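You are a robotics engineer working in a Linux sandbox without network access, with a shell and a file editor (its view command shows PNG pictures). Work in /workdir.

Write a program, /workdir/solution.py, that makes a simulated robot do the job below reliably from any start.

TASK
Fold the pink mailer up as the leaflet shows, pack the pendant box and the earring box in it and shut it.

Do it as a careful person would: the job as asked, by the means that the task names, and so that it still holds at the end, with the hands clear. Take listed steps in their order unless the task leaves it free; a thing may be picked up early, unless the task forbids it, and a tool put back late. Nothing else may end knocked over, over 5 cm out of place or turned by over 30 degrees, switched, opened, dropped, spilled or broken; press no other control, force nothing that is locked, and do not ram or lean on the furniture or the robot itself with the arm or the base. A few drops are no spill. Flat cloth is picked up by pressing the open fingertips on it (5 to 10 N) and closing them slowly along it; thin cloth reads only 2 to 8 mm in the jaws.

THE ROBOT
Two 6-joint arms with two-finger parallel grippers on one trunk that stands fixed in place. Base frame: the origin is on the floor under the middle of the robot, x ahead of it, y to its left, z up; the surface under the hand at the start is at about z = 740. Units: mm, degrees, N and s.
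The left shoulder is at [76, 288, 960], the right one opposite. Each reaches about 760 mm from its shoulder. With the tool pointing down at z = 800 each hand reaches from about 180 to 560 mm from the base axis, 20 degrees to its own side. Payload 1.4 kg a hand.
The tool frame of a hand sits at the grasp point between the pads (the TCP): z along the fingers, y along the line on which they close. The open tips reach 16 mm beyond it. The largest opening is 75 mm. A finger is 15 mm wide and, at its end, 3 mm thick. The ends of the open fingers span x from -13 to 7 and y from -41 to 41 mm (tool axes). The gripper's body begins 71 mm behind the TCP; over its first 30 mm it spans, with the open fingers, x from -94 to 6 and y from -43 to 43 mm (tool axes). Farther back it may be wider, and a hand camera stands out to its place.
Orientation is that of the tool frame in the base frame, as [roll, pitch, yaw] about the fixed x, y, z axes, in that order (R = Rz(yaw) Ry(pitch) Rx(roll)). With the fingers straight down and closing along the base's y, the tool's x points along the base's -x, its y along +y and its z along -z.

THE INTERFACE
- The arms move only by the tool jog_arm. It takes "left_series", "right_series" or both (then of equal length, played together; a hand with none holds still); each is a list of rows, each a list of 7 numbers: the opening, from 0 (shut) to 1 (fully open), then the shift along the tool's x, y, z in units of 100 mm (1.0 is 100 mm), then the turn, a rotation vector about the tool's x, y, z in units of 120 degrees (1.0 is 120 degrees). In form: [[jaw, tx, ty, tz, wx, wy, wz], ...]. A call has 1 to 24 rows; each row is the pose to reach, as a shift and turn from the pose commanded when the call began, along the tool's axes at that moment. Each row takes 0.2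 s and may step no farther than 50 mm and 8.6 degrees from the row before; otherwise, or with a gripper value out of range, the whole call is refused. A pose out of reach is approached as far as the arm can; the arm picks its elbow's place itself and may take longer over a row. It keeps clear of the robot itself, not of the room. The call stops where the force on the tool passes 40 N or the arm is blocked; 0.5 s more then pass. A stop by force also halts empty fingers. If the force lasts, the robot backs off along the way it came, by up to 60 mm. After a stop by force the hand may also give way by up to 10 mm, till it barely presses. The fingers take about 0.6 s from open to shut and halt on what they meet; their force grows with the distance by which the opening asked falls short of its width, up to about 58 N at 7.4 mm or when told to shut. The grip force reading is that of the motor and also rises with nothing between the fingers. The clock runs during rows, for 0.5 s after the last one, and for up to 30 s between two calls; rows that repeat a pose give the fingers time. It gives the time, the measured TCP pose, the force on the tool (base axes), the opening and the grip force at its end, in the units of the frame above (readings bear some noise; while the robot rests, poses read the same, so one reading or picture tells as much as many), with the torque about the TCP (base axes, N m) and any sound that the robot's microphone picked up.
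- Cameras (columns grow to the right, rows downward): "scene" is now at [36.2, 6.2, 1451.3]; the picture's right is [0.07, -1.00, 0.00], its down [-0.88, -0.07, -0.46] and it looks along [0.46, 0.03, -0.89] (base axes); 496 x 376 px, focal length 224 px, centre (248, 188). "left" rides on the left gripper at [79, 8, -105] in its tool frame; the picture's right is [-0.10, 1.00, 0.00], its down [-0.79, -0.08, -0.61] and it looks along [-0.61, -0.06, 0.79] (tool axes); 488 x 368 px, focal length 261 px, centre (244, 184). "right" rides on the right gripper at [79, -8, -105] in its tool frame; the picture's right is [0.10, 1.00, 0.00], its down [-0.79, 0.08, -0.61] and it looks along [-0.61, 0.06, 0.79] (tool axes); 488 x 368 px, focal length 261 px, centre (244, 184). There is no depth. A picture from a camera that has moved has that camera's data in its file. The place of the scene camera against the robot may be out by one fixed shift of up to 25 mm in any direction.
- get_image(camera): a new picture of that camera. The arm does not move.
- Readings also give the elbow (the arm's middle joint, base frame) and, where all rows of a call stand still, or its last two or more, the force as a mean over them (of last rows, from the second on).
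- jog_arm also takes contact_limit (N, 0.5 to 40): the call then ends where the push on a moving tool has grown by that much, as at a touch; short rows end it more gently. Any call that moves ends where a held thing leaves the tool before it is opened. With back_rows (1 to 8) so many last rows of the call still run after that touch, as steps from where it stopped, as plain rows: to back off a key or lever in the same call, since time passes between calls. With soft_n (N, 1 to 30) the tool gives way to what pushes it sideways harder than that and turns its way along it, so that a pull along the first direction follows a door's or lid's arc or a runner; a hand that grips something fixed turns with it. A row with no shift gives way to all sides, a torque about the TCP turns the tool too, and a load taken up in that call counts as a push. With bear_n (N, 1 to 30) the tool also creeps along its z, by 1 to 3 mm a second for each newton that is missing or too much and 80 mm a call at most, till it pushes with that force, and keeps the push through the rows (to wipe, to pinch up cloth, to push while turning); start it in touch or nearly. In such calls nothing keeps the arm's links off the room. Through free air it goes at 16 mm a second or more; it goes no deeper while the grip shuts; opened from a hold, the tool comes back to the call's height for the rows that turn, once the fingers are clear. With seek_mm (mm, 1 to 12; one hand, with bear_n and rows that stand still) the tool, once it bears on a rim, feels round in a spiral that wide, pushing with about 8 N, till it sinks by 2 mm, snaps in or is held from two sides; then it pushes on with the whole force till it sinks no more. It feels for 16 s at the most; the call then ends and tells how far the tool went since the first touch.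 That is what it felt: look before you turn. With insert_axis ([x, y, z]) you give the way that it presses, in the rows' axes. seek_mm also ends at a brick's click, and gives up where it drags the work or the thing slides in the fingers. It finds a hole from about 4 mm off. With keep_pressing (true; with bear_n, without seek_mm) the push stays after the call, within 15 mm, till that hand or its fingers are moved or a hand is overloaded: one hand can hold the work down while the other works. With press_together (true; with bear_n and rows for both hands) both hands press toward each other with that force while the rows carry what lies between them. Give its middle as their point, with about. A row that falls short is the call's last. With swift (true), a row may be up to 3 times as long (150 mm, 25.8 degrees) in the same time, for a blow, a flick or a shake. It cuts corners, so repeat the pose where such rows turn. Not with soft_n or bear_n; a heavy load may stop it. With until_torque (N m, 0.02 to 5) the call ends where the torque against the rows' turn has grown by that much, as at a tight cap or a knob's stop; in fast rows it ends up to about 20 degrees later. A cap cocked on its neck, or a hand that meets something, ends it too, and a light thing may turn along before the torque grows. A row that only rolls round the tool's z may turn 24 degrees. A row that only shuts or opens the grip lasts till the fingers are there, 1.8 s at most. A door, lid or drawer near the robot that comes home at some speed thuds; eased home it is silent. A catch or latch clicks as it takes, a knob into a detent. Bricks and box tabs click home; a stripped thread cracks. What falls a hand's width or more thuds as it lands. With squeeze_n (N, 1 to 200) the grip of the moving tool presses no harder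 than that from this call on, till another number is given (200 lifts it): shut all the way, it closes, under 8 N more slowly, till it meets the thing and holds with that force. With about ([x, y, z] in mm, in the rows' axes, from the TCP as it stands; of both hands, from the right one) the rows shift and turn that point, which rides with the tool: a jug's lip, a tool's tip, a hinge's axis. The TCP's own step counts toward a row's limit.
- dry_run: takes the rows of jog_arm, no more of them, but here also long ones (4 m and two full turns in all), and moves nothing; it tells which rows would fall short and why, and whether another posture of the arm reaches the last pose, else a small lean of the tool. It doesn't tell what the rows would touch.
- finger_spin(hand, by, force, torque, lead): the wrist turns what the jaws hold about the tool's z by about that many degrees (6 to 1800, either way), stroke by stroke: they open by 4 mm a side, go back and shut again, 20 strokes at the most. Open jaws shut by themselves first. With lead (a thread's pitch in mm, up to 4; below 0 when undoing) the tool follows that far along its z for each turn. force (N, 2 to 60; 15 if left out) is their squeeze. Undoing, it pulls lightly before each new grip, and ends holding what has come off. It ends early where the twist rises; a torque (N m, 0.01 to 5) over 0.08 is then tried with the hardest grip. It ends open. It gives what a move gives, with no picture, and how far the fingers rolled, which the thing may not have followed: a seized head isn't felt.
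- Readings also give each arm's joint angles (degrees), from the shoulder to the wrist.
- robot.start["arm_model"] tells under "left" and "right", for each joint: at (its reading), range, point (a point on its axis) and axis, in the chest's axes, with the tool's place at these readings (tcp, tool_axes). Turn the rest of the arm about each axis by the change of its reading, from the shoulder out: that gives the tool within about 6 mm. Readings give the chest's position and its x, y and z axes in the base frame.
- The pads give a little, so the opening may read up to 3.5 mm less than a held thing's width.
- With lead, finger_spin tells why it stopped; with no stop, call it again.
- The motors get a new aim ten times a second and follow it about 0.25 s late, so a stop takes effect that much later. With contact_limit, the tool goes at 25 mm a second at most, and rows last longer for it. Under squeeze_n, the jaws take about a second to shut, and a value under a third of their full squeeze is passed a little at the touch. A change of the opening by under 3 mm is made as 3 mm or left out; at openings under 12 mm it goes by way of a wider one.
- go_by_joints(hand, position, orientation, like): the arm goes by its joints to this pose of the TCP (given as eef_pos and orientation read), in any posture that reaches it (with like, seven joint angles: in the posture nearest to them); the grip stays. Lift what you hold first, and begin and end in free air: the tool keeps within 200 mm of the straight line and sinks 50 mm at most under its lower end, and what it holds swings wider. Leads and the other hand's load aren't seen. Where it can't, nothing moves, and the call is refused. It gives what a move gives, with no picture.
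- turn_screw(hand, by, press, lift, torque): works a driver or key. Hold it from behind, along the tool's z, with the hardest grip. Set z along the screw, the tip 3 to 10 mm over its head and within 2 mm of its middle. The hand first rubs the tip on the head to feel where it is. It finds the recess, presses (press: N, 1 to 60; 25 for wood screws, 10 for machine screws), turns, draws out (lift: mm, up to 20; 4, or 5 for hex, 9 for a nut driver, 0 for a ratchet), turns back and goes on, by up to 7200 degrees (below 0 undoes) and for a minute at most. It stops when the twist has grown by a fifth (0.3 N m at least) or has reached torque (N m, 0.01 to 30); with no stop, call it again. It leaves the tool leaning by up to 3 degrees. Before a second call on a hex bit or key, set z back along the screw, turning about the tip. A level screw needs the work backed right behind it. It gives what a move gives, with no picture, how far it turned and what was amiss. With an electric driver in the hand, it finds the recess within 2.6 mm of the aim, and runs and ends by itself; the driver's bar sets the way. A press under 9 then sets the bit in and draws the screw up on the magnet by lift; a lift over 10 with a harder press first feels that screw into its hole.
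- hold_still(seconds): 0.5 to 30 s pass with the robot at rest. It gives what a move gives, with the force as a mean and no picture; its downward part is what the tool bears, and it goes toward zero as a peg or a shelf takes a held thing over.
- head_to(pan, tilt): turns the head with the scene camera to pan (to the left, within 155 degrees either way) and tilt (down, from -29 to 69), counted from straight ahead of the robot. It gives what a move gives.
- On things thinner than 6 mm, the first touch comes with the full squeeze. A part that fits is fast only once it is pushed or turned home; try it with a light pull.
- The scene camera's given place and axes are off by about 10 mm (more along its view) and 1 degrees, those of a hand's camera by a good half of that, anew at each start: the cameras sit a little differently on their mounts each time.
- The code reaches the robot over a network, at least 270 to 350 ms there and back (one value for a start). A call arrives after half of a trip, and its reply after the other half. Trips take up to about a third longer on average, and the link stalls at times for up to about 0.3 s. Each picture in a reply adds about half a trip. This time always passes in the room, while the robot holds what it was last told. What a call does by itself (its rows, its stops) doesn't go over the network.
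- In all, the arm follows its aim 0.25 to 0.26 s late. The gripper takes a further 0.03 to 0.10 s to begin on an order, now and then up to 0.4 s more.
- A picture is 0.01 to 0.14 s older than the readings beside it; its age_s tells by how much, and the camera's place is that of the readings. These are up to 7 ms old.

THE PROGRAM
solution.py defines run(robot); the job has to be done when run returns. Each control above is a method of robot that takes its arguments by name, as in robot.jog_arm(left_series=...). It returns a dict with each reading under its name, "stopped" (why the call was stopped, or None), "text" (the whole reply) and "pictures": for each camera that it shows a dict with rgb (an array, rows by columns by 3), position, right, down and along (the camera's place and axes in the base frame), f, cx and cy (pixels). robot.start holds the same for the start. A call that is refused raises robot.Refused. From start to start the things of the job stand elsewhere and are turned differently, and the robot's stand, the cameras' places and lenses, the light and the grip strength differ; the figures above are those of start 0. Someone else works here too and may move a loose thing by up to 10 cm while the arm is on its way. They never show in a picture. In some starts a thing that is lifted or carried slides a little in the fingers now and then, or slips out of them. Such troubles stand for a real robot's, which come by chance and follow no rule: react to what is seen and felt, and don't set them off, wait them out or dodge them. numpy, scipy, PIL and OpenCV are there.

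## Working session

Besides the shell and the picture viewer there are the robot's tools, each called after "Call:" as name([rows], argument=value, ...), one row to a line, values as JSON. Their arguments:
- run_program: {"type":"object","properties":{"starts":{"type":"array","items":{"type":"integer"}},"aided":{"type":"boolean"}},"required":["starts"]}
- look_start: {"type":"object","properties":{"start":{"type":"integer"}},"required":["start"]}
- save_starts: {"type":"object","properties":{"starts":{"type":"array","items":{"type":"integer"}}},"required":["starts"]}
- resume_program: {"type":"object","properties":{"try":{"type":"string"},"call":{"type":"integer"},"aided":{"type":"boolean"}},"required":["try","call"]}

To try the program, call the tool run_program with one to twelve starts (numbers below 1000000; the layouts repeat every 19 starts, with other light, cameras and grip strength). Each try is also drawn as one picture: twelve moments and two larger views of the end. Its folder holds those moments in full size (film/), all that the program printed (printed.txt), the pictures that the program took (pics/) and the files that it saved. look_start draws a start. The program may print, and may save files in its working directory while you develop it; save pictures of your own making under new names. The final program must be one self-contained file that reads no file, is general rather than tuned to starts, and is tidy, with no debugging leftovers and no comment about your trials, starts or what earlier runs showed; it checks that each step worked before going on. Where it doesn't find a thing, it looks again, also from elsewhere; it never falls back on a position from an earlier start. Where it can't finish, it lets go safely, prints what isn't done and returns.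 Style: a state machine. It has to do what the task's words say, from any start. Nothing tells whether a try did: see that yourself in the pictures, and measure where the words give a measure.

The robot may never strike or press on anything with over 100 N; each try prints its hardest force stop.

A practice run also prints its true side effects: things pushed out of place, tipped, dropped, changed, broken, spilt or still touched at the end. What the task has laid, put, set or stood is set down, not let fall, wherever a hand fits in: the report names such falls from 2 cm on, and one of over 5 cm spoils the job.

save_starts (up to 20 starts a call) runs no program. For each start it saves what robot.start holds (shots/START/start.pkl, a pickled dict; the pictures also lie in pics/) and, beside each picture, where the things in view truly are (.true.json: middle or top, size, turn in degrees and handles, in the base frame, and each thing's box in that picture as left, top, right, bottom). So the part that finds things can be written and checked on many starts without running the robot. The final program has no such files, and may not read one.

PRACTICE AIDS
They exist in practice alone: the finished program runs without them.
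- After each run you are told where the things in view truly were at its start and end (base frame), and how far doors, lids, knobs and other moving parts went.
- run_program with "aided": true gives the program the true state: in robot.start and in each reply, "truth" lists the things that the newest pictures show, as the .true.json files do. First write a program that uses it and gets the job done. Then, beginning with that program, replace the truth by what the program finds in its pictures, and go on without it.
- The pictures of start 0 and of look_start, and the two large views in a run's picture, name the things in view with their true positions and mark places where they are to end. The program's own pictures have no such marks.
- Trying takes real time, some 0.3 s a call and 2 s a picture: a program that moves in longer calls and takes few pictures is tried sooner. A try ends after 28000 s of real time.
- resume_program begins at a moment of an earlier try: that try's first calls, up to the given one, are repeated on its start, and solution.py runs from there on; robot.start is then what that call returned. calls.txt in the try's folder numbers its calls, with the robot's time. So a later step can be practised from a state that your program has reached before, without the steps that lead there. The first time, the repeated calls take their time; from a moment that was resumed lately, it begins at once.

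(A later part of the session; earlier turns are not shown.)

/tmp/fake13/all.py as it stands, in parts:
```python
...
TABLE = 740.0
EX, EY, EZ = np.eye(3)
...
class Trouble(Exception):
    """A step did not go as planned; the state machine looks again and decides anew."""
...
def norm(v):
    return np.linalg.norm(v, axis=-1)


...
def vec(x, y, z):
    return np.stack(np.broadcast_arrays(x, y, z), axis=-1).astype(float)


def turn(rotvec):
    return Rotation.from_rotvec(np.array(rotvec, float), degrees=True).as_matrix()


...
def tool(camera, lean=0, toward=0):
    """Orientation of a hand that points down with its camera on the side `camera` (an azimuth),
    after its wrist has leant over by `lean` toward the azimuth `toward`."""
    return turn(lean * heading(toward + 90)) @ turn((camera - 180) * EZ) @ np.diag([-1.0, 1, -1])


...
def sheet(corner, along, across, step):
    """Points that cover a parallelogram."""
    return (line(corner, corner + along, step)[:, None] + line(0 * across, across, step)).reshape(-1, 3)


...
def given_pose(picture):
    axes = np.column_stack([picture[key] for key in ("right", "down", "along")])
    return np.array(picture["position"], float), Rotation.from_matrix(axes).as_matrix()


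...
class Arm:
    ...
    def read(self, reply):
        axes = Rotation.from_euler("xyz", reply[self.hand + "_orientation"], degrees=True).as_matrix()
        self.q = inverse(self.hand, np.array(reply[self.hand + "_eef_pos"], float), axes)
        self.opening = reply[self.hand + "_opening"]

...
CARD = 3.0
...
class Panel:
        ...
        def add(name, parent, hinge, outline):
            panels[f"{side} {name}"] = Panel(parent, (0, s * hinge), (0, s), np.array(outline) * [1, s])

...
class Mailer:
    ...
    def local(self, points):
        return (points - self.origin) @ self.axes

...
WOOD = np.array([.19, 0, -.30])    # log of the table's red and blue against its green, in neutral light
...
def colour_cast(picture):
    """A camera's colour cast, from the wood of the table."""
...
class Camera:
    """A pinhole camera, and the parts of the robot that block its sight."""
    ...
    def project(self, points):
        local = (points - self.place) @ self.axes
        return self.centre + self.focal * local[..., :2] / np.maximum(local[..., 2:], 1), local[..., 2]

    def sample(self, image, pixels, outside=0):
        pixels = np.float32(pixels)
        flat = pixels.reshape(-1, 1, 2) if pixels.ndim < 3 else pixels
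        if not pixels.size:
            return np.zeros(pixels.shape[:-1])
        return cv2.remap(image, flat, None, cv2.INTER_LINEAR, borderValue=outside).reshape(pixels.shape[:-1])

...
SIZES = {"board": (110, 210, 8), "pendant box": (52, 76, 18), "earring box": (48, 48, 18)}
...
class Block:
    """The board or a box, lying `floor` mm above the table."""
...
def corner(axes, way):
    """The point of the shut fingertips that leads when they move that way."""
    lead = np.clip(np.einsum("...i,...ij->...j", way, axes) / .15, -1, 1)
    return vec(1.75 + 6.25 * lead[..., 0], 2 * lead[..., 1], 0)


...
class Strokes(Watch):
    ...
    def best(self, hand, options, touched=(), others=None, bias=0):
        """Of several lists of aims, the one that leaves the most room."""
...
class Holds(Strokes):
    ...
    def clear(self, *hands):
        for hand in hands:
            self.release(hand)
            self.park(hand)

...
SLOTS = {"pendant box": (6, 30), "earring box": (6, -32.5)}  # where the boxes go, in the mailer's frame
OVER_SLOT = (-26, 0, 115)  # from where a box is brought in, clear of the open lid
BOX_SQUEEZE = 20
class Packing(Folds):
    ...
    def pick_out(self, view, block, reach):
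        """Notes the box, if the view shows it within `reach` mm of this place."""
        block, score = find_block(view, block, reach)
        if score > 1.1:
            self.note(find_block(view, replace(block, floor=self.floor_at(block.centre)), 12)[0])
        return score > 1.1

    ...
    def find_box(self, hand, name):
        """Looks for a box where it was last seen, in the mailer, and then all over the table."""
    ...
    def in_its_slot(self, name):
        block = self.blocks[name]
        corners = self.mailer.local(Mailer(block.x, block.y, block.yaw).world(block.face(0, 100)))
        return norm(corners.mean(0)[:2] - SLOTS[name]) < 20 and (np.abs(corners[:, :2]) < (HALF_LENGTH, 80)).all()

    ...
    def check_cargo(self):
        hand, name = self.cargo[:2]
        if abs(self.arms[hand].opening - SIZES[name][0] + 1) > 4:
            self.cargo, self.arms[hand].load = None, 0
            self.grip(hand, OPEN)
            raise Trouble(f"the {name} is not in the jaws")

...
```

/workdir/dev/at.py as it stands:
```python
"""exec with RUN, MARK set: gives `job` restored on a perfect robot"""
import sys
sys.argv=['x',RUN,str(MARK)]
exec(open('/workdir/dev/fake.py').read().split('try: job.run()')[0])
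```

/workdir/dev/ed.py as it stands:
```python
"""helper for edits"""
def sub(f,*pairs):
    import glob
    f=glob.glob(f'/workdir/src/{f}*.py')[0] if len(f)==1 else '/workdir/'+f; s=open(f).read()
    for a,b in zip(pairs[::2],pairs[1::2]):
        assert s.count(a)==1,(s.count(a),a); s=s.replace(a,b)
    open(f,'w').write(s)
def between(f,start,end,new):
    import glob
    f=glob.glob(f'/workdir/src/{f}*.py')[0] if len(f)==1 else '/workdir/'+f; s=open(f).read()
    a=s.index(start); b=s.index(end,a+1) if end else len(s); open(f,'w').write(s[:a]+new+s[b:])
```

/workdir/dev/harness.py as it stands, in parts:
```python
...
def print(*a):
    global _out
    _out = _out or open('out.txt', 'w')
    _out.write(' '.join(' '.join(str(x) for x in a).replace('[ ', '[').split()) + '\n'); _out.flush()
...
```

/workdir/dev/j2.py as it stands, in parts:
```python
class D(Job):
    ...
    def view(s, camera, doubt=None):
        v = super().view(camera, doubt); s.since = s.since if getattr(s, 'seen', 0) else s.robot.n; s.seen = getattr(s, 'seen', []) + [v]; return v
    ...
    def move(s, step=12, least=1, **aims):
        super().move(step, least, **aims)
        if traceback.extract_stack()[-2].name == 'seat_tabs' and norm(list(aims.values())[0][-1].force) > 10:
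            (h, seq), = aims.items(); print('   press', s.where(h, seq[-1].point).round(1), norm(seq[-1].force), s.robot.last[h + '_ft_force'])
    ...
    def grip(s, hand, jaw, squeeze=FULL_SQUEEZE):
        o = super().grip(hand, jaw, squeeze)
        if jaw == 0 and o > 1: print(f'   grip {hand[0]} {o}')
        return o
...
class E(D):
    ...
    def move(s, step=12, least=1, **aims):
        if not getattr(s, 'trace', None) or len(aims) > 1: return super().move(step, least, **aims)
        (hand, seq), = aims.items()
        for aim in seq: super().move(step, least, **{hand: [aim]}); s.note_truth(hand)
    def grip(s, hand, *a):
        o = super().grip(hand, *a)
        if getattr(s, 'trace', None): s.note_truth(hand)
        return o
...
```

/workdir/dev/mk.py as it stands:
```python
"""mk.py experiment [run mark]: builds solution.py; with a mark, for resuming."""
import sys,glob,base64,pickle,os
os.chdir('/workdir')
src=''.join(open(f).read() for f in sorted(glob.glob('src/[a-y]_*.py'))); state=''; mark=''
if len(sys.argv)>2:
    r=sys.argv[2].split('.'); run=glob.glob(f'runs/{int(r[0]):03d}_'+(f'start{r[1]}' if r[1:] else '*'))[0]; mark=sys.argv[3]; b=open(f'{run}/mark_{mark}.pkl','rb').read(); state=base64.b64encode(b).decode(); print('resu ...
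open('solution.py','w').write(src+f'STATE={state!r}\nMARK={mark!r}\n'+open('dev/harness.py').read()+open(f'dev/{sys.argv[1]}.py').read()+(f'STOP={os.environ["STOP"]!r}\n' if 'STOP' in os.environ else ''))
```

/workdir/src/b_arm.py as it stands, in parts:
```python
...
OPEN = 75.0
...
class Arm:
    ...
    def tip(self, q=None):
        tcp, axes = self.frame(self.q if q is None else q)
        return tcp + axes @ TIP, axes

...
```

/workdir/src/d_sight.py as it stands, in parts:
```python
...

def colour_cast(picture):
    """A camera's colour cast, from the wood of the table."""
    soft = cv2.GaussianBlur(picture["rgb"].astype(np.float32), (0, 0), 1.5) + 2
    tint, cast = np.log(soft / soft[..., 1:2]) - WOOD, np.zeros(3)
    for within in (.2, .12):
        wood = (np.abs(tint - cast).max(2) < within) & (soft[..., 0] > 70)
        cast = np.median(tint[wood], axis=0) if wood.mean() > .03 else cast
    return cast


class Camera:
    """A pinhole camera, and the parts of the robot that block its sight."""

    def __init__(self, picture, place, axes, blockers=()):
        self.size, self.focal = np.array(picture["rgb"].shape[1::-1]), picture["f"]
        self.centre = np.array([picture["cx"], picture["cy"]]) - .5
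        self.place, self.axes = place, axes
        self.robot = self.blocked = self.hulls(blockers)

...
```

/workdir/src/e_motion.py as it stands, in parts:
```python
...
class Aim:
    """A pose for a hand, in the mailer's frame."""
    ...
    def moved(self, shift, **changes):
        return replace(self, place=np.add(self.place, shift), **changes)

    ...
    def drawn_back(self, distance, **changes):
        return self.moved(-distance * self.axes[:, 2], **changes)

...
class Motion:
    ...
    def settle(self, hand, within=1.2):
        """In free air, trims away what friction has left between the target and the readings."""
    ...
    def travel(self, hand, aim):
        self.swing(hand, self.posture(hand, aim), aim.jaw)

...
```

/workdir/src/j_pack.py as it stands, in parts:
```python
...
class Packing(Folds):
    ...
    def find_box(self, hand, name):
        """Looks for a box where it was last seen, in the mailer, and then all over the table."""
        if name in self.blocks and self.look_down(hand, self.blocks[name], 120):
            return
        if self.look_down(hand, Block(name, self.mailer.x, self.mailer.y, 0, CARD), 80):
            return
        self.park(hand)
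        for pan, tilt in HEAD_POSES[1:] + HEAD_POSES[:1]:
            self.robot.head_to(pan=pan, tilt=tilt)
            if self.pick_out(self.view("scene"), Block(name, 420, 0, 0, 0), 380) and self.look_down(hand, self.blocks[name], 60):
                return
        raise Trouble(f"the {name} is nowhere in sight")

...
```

```bash
cd /workdir; python3 - <<'P'
exec(open('dev/ed.py').read())
between('d','def colour_cast(picture):','class Camera:','''def colour_cast(picture):
    """A camera's colour cast, from the wood in that part of its picture in which the table is."""
    camera = Camera(picture, *given_pose(picture))
    pixels, _ = camera.project(sheet(vec(250, -300, TABLE), 340 * EX, 800 * EY, 6))
    soft = cv2.GaussianBlur(picture["rgb"].astype(np.float32), (0, 0), 1.5) + 2
    colours = np.column_stack([camera.sample(channel, pixels) for channel in cv2.split(soft)])
    colours = colours[colours.min(1) > 30]
    tints, cast = np.log(colours / colours[:, 1:2]) - WOOD, np.zeros(3)
    wood = tints[:, 2] < .14
    for _ in range(3):
        cast = np.median(tints[wood], axis=0) if wood.sum() > 40 else cast
        wood = np.abs(tints - cast).max(1) < .12
    return cast


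''')
sub('f','''            self.robot.head_to(pan=pan, tilt=tilt)
''','''            self.robot.head_to(pan=pan, tilt=tilt)
            self.casts.clear()
''')
P
python3 dev/cast.py; cat src/j_pack.py; sed -n '/^2[6-9] /,$p' runs/127_start25/out.txt | cut -c1-200 | head -40; grep " cal " runs/127_start25/out.txt
```

```text
108 right wood [ 0.25 -0.24] card [0.2  0.09] diff [-0.05  0.33] est [ 0.09 -0.19] br 109 154
112 right wood [ 0.34 -0.37] card [0.42 0.01] diff [0.08 0.38] est [ 0.24 -0.36] br 143 147
115 scene wood [ 0.15 -0.05] card [0.26 0.05] diff [0.11 0.1 ] est [ 0.17 -0.22] br 164 202
115 right wood [ 0.37 -0.04] card [nan nan] diff [nan nan] est [ 0.15 -0.18] br 101 0
n 39
wood [ 0.09  0.11  0.17  0.21  0.26 -0.44 -0.36 -0.28 -0.2  -0.05]
card [ 0.18  0.25  0.32  0.39  0.52 -0.05 -0.02  0.05  0.1   0.11]
diff [0.06 0.09 0.15 0.2  0.29 0.1  0.28 0.32 0.39 0.44]
br [107.7  130.73 155.83 182.02 193.87]
n 78
wood [ 0.03  0.12  0.16  0.22  0.37 -0.4  -0.37 -0.28 -0.21 -0.04]
card [ 0.16  0.24  0.29  0.4   0.53 -0.04 -0.01  0.04  0.09  0.2 ]
diff [-0.05  0.08  0.13  0.18  0.24  0.25  0.28  0.32  0.38  0.41]
br [  0.   116.54 153.01 180.81 197.31]
# ---------------------------------------------------------------- packing

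SLOTS = {"pendant box": (6, 30), "earring box": (6, -32.5)}  # where the boxes go, in the mailer's frame
OVER_SLOT = (-26, 0, 115)  # from where a box is brought in, clear of the open lid
BOX_SQUEEZE = 20


class Packing(Folds):
    """Finds the boxes, and lays them in the mailer."""

    def __init__(self, robot):
        super().__init__(robot)
        self.packed = set()
        self.cargo = None  # the hand that carries a box, the box's name, and the aims at which it is taken and put

    def floor_at(self, point):
        if (np.abs(self.mailer.local(point)[:2]) < (HALF_LENGTH, HALF_WIDTH)).all():
            return CARD
        return SIZES["board"][2] if "board" in self.blocks and self.blocks["board"].bears(point) else 0

    def pick_out(self, view, block, reach):
        """Notes the box, if the view shows it within `reach` mm of this place."""
        block, score = find_block(view, block, reach)
        if score > 1.1:
            self.note(find_block(view, replace(block, floor=self.floor_at(block.centre)), 12)[0])
        return score > 1.1

    def look_down(self, hand, block, reach):
        arm = self.arms[hand]
        postures = self.viewpoints(hand, block.centre, (200, 260, 320), POSES[::2])
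        sight = arm.camera(postures)[0] - block.centre
        slant = atan2(norm(sight[:, :2]), sight[:, 2])
        self.swing(hand, postures[np.argmin(np.maximum(slant, 10) + norm((postures - arm.q) * EFFORT) / 15)], arm.jaw)
        return self.pick_out(self.view(hand), block, reach)

    def find_box(self, hand, name):
        """Looks for a box where it was last seen, in the mailer, and then all over the table."""
        if name in self.blocks and self.look_down(hand, self.blocks[name], 120):
            return
        if self.look_down(hand, Block(name, self.mailer.x, self.mailer.y, 0, CARD), 80):
            return
        self.park(hand)
        for pan, tilt in HEAD_POSES[1:] + HEAD_POSES[:1]:
            self.robot.head_to(pan=pan, tilt=tilt)
            if self.pick_out(self.view("scene"), Block(name, 420, 0, 0, 0), 380) and self.look_down(hand, self.blocks[name], 60):
                return
        raise Trouble(f"the {name} is nowhere in sight")

    def in_its_slot(self, name):
        block = self.blocks[name]
        corners = self.mailer.local(Mailer(block.x, block.y, block.yaw).world(block.face(0, 100)))
        return norm(corners.mean(0)[:2] - SLOTS[name]) < 20 and (np.abs(corners[:, :2]) < (HALF_LENGTH, 80)).all()

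    def take_box(self, hand, name):
        self.find_box(hand, name)
        if self.in_its_slot(name):
            return self.packed.add(name)
        block, (width, length, _), options = self.blocks[name], SIZES[name], []
        centre = self.mailer.local(block.centre) * [1, 1, 0] + (block.floor + 3.5) * EZ
        for yaw, lean in itertools.product(range(90, 450, 90 if width == length else 180), (26, 32, 38, 44)):
            axes, spin = tool(180, lean, 180), turn((block.yaw + yaw - self.mailer.yaw) * EZ)
            point = corner(axes, -EZ) * EX
            put = Aim(vec(*SLOTS[name], CARD + 3.5) - 5 * EX, axes, width + 4, point=point)
            options.append([Aim(centre - 5 * spin[:, 0], spin @ axes, OPEN, point=point), put.moved(OVER_SLOT), put.moved(80 * EZ), put])
        things, self.things = self.things, {key: thing for key, thing in self.things.items() if key not in (name, "board")}
        try:
            take, *_, put = self.best(hand, options)
        finally:
            self.things = things
        self.travel(hand, take.moved(50 * EZ))
        if not self.pick_out(self.view(hand), block, 20) or norm(self.blocks[name].centre - block.centre) > 8:
            raise Trouble(f"the {name} is not where it was")
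        take = take.moved((self.blocks[name].centre - block.centre) @ self.mailer.axes * [1, 1, 0])
        self.move(**{hand: [take.moved(22 * EZ)]})
        self.settle(hand, 1.5)
        self.move(step=6, **{hand: [take]})
        self.settle(hand, 1.5)
        self.grip(hand, 0, BOX_SQUEEZE)
        self.cargo, self.arms[hand].load = (hand, name, take.tip(self.mailer), put), 50
        self.things.pop(name, None)
        self.check_cargo()
        self.move(step=8, **{hand: [take.moved(40 * EZ if block.floor != CARD else 85 * EZ, jaw=0)]})
        self.check_cargo()

    def check_cargo(self):
        hand, name = self.cargo[:2]
        if abs(self.arms[hand].opening - SIZES[name][0] + 1) > 4:
            self.cargo, self.arms[hand].load = None, 0
            self.grip(hand, OPEN)
            raise Trouble(f"the {name} is not in the jaws")

    def put_box(self, hand):
        _, name, _, put = self.cargo
        held = replace(put, jaw=0)
        self.travel(hand, held.moved(OVER_SLOT))
        self.check_cargo()
        self.move(**{hand: [held.moved(80 * EZ)]})
        self.glance(hand)
        self.move(**{hand: [held.moved(80 * EZ)]})
        self.settle(hand, 1.5)
        self.check_cargo()
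        self.move(step=8, **{hand: [held.moved(8 * EZ)]})
        self.settle(hand, 1.5)
        self.move(least=3, **{hand: [held.pushing(-2 * EZ)]})
        self.cargo, self.arms[hand].load = None, 0
        self.note(Block(name, *self.mailer.world(vec(*SLOTS[name], 0))[:2], self.mailer.yaw + 90, CARD))
        self.grip(hand, put.jaw + 2)
        self.move(step=8, **{hand: [put.moved(80 * EZ, jaw=put.jaw + 2)]})

    def put_box_back(self):
        hand, _, (tip, axes), _ = self.cargo
        aim = Aim(self.mailer.local(tip), self.mailer.axes.T @ axes)
        self.travel(hand, aim.moved(70 * EZ))
        self.move(step=8, **{hand: [aim]})
        self.cargo, self.arms[hand].load = None, 0
        self.grip(hand, OPEN)
        self.move(**{hand: [aim.moved(50 * EZ, jaw=OPEN)]})


26 put the pendant box in [call 436 t 1162 cpu 83]
box pendant box [425.7 143.1 90.3 3. ] true [426.8 143.8 832. ] 90.0 1 local [6. 30. 12.]
look 0.000/61 at [422. 116. -0.] off [3.7 0.7 -1.1] L=-2 lw=-2
27 pack the pendant box [call 448 t 1190 cpu 84]
box pendant box [424.4 140.5 90.3 3. ] true [425.8 139.8 752. ] 90.0 0 local [2.2 24.7 12. ]
28 pack the earring box [call 452 t 1203 cpu 84]
box earring box [613.4 -88.5 68.2 8. ] true [612.8 -90.2 757. ] 157.0 0 local [192.4 -203.3 17. ]
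plan r cost [3 0 2 15] lean 32 to 180 cam -180
!! ['take_box', 'travel', 'swing']
Could not pack the earring box: the right hand cannot reach its aim.
relocate 0.001/47 at [422. 116. -0.] off [3.6 0.5 -1.1]
look 0.000/52 at [419. 118. 0.] off [0.1 3.1 -0.3] L=-2 lw=-2
29 pack the earring box [call 459 t 1226 cpu 85]
box earring box [613.4 -87.2 68.2 8. ] true [612.8 -90.2 757. ] 157.0 0 local [193.2 -207. 17. ]
plan r cost [4 0 2 15] lean 32 to 180 cam -180
!! ['take_box', 'travel', 'swing']
Could not pack the earring box: the right hand cannot reach its aim.
relocate 0.003/48 at [419. 118. 0.] off [0.1 3. -0.3]
look 0.000/53 at [419. 117. 0.] off [0.5 1.8 -0.6] lw=-2
30 pack the earring box [call 465 t 1240 cpu 86]
box earring box [614.4 -90.2 157.8 8. ] true [612.8 -90.2 757. ] 157.0 0 local [194.6 -207.8 17. ]
plan r cost [3 0 3 15] lean 32 to 180 cam -180
!! ['take_box', 'travel', 'swing']
Could not pack the earring box: the right hand cannot reach its aim.
relocate 0.001/47 at [419. 117. 0.] off [0.4 1.5 -0.6]
look 0.000/54 at [421. 116. 0.] off [2.2 0.8 -0.7] lw=-2
31 pack the earring box [call 471 t 1257 cpu 86]
box earring box [613.7 -89.8 -22.2 8. ] true [612.8 -90.2 757. ] 157.0 0 local [192.9 -206. 17. ]
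plan r cost [3 0 2 15] lean 32 to 180 cam -180
!! ['take_box', 'travel', 'swing']
Could not pack the earring box: the right hand cannot reach its aim.
relocate 0.001/47 at [421. 116. 0.] off [2.1 0.6 -0.7]
look 0.000/54 at [419. 117. 0.] off [0.5 2.4 -0.5] lw=-2
32 pack the earring box [call 476 t 1268 cpu 87]
STOPPED
END cpu 87 wall 740 calls 476
```

```bash
cd /workdir; python3 - <<'P'
exec(open('dev/ed.py').read())
between('j','    def take_box(self, hand, name):','    def check_cargo','''    def plan_box(self, hand, block):
        """Aims over the box, at the box and at its slot, with the hand leaning alike at all of them."""
        (width, length, _), options = SIZES[block.name], []
        centre = self.mailer.local(block.centre) * [1, 1, 0] + (block.floor + 3.5) * EZ
        for yaw, lean in itertools.product(range(90, 450, 90 if width == length else 180), (20, 26, 32, 38, 44)):
            axes, spin = tool(180, lean, 180), turn((block.yaw + yaw - self.mailer.yaw) * EZ)
            put = Aim(vec(*SLOTS[block.name], CARD + 3.5) - 5 * EX, axes, width + 4, point=corner(axes, -EZ) * EX)
            take = Aim(centre - 5 * spin[:, 0], spin @ axes, OPEN, point=put.point)
            over = take.moved(85 * EZ) if block.floor == CARD else take.moved(22 * EZ).drawn_back(32)
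            options.append([over, take, put.moved(OVER_SLOT), put.moved(80 * EZ), put])
        things = self.things
        self.things = {name: thing for name, thing in things.items() if name not in (block.name, "board")}
        try:
            over, take, *_, put = self.best(hand, options)
        finally:
            self.things = things
        return over, take, put

    def take_box(self, hand, name):
        self.find_box(hand, name)
        if self.in_its_slot(name):
            return self.packed.add(name)
        block = self.blocks[name]
        over, take, put = self.plan_box(hand, block)
        self.travel(hand, over)
        if not self.pick_out(self.view(hand), block, 20) or norm(self.blocks[name].centre - block.centre) > 8:
            raise Trouble(f"the {name} is not where it was")
        take = take.moved((self.blocks[name].centre - block.centre) @ self.mailer.axes * [1, 1, 0])
        self.move(**{hand: [take.moved(22 * EZ)]})
        self.settle(hand, 1.5)
        self.move(step=6, **{hand: [take]})
        self.settle(hand, 1.5)
        self.grip(hand, 0, BOX_SQUEEZE)
        self.cargo, self.arms[hand].load = (hand, name, take.tip(self.mailer), put), 50
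        self.things.pop(name, None)
        self.check_cargo()
        self.move(step=8, **{hand: [take.moved(22 * EZ, jaw=0), replace(over, jaw=0)]})
        self.check_cargo()

''')
P
cat > /tmp/t.py <<'P'
RUN,MARK='127_start25',28
exec(open('/workdir/dev/at.py').read())
import io,contextlib
for name in ('earring box','pendant box'):
  print(name)
  for x in (250,330,450,560,620,660,700):
    row=''
    for y in (-400,-300,-200,-100):
      for yaw in (0,30,60,90,120,150):
        try:
            with contextlib.redirect_stdout(io.StringIO()): job.plan_box('right',Block(name,x,y,yaw,8))
            row+='+'
        except Trouble: row+='.'
      row+=' '
    print(x,row)
P
python3 /tmp/t.py 2>&1 | tail -20; sed -n 1,60p src/b_arm.py
```

```text
earring box
250 ++++++ ++++++ ++++++ ++++++ 
330 ++++++ ++++++ ++++++ ++++++ 
450 ++++++ ++++++ ++++++ ++++++ 
560 ++++++ ++++++ ++++++ ++++++ 
620 ++++++ ++++++ ++++++ ++++++ 
660 ++++++ ++++++ ++++++ ++++++ 
700 +.++.+ ++++++ ++.++. .+..+. 
pendant box
250 ++.++. .+...+ +.++.+ ++++++ 
330 ++++++ ++++++ ++++++ ++++++ 
450 ++++++ ++++++ ++++++ ++++++ 
560 ++++++ .+++++ ++++++ +.++++ 
620 .++++. .+++++ ..++++ ..++++ 
660 .++++. ..+++. ..++++ ...+++ 
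700 ..++.. ..+++. ...++. ....+. 
# ---------------------------------------------------------------- the arms

JOINT_LOW = np.array([-148.0, -88, 22, -88, 2, -118])
JOINT_HIGH = np.array([173.0, 118, 175, 80, 178, 118])
UPPER_ARM, FOREARM, ELBOW_BEND, WRIST_LINK = 264.0, 252.24, 13.755, 73.95
WRIST = np.array([-44.0, 0, -166.3])             # wrist centre in the tool frame
TIP = np.array([-2.0, 0, 16])                    # midway between the fingertips, in the tool frame
OPEN = 75.0
STIFFNESS = np.radians([80, 80, 80, 10, 10, 10])  # N m per degree of lag
PLAY = np.array([.15, .42, .35, .28, .25, .28])  # lag that friction leaves in each joint
FLEX = np.array([.07, .07, .07, .8, .8, .8])     # degrees per N m that the motors do not read
LINK_MASS = np.array([1.3, .9, .45, .4, .55])
ROOM_SIDE = 660.0                                # the arms keep within this of the robot's middle
PIVOT = np.array([400.0, 0, TABLE])
ERROR_SIZES = np.repeat([2, 2, 6, .6, 12, 1.2, .5], [3, 3, 3, 3, 3, 3, 2])  # usual sizes of an arm's errors


class Chain:
    """Nominal forward kinematics of an arm, for one posture or an array of them."""

    def __init__(self, hand, q):
        s = SIDE[hand]
        q = np.moveaxis(np.asarray(q, float), -1, 0)
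        out = heading(-s * q[0])
        across = np.cross(EZ, out)

        def link(angle):
            return out * sin(angle)[..., None] + EZ * cos(angle)[..., None]

        self.root = np.array([60, 300.0 * s, 960]) + 0 * out
        self.shoulder = self.root + 20 * out
        self.elbow = self.shoulder + UPPER_ARM * link(q[1])
        self.knuckle = self.elbow + FOREARM * link(q[1] + q[2] - ELBOW_BEND)
        last = link(q[1] + q[2] + q[3])
        self.wrist = self.knuckle + WRIST_LINK * last
        self.swing = np.cross(last, across)
        swing, roll = (s * (q[4] - 90))[..., None], (-s * q[5])[..., None]
        y, z = across * cos(swing) - last * sin(swing), last * cos(swing) + across * sin(swing)
        self.axes = np.stack([y * sin(roll) - self.swing * cos(roll), y * cos(roll) + self.swing * sin(roll), z], -1)
        self.tcp = self.wrist - self.axes @ WRIST
        self.joint_axes = np.stack([-s * EZ + 0 * out, across, across, across, s * self.swing, -s * z], -2)
        self.joint_places = np.stack([self.root, self.shoulder, self.elbow, self.knuckle, self.wrist, self.wrist], -2)

    def torques(self, point, force):
        """Joint torques with which `point` pushes with `force`."""
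        lever = (point[..., None, :] - self.joint_places) / 1000
        return dot(np.cross(self.joint_axes, lever), np.asarray(force, float)[..., None, :])

    def weight(self):
        """Joint torques that the arm's own weight exerts."""
        z = self.axes[..., 2]
        centres = [(self.shoulder + self.elbow) / 2, (self.elbow + self.knuckle) / 2, (self.knuckle + self.wrist) / 2,
                   self.wrist + 30 * z, self.wrist + 90 * z + 10 * self.axes[..., 0]]
        return sum(self.torques(c, -9.81 * m * EZ) * (np.arange(6) <= k + 1)
                   for k, (c, m) in enumerate(zip(centres, LINK_MASS)))


def inverse(hand, tcp, axes):
    """Nominal joint angles for TCP poses. Out of reach, the elbow comes out below its range."""
    s = SIDE[hand]
```

```bash
cd /workdir; python3 dev/mk.py j1; cp -r src old/src_127
```

```text
(no output)
```

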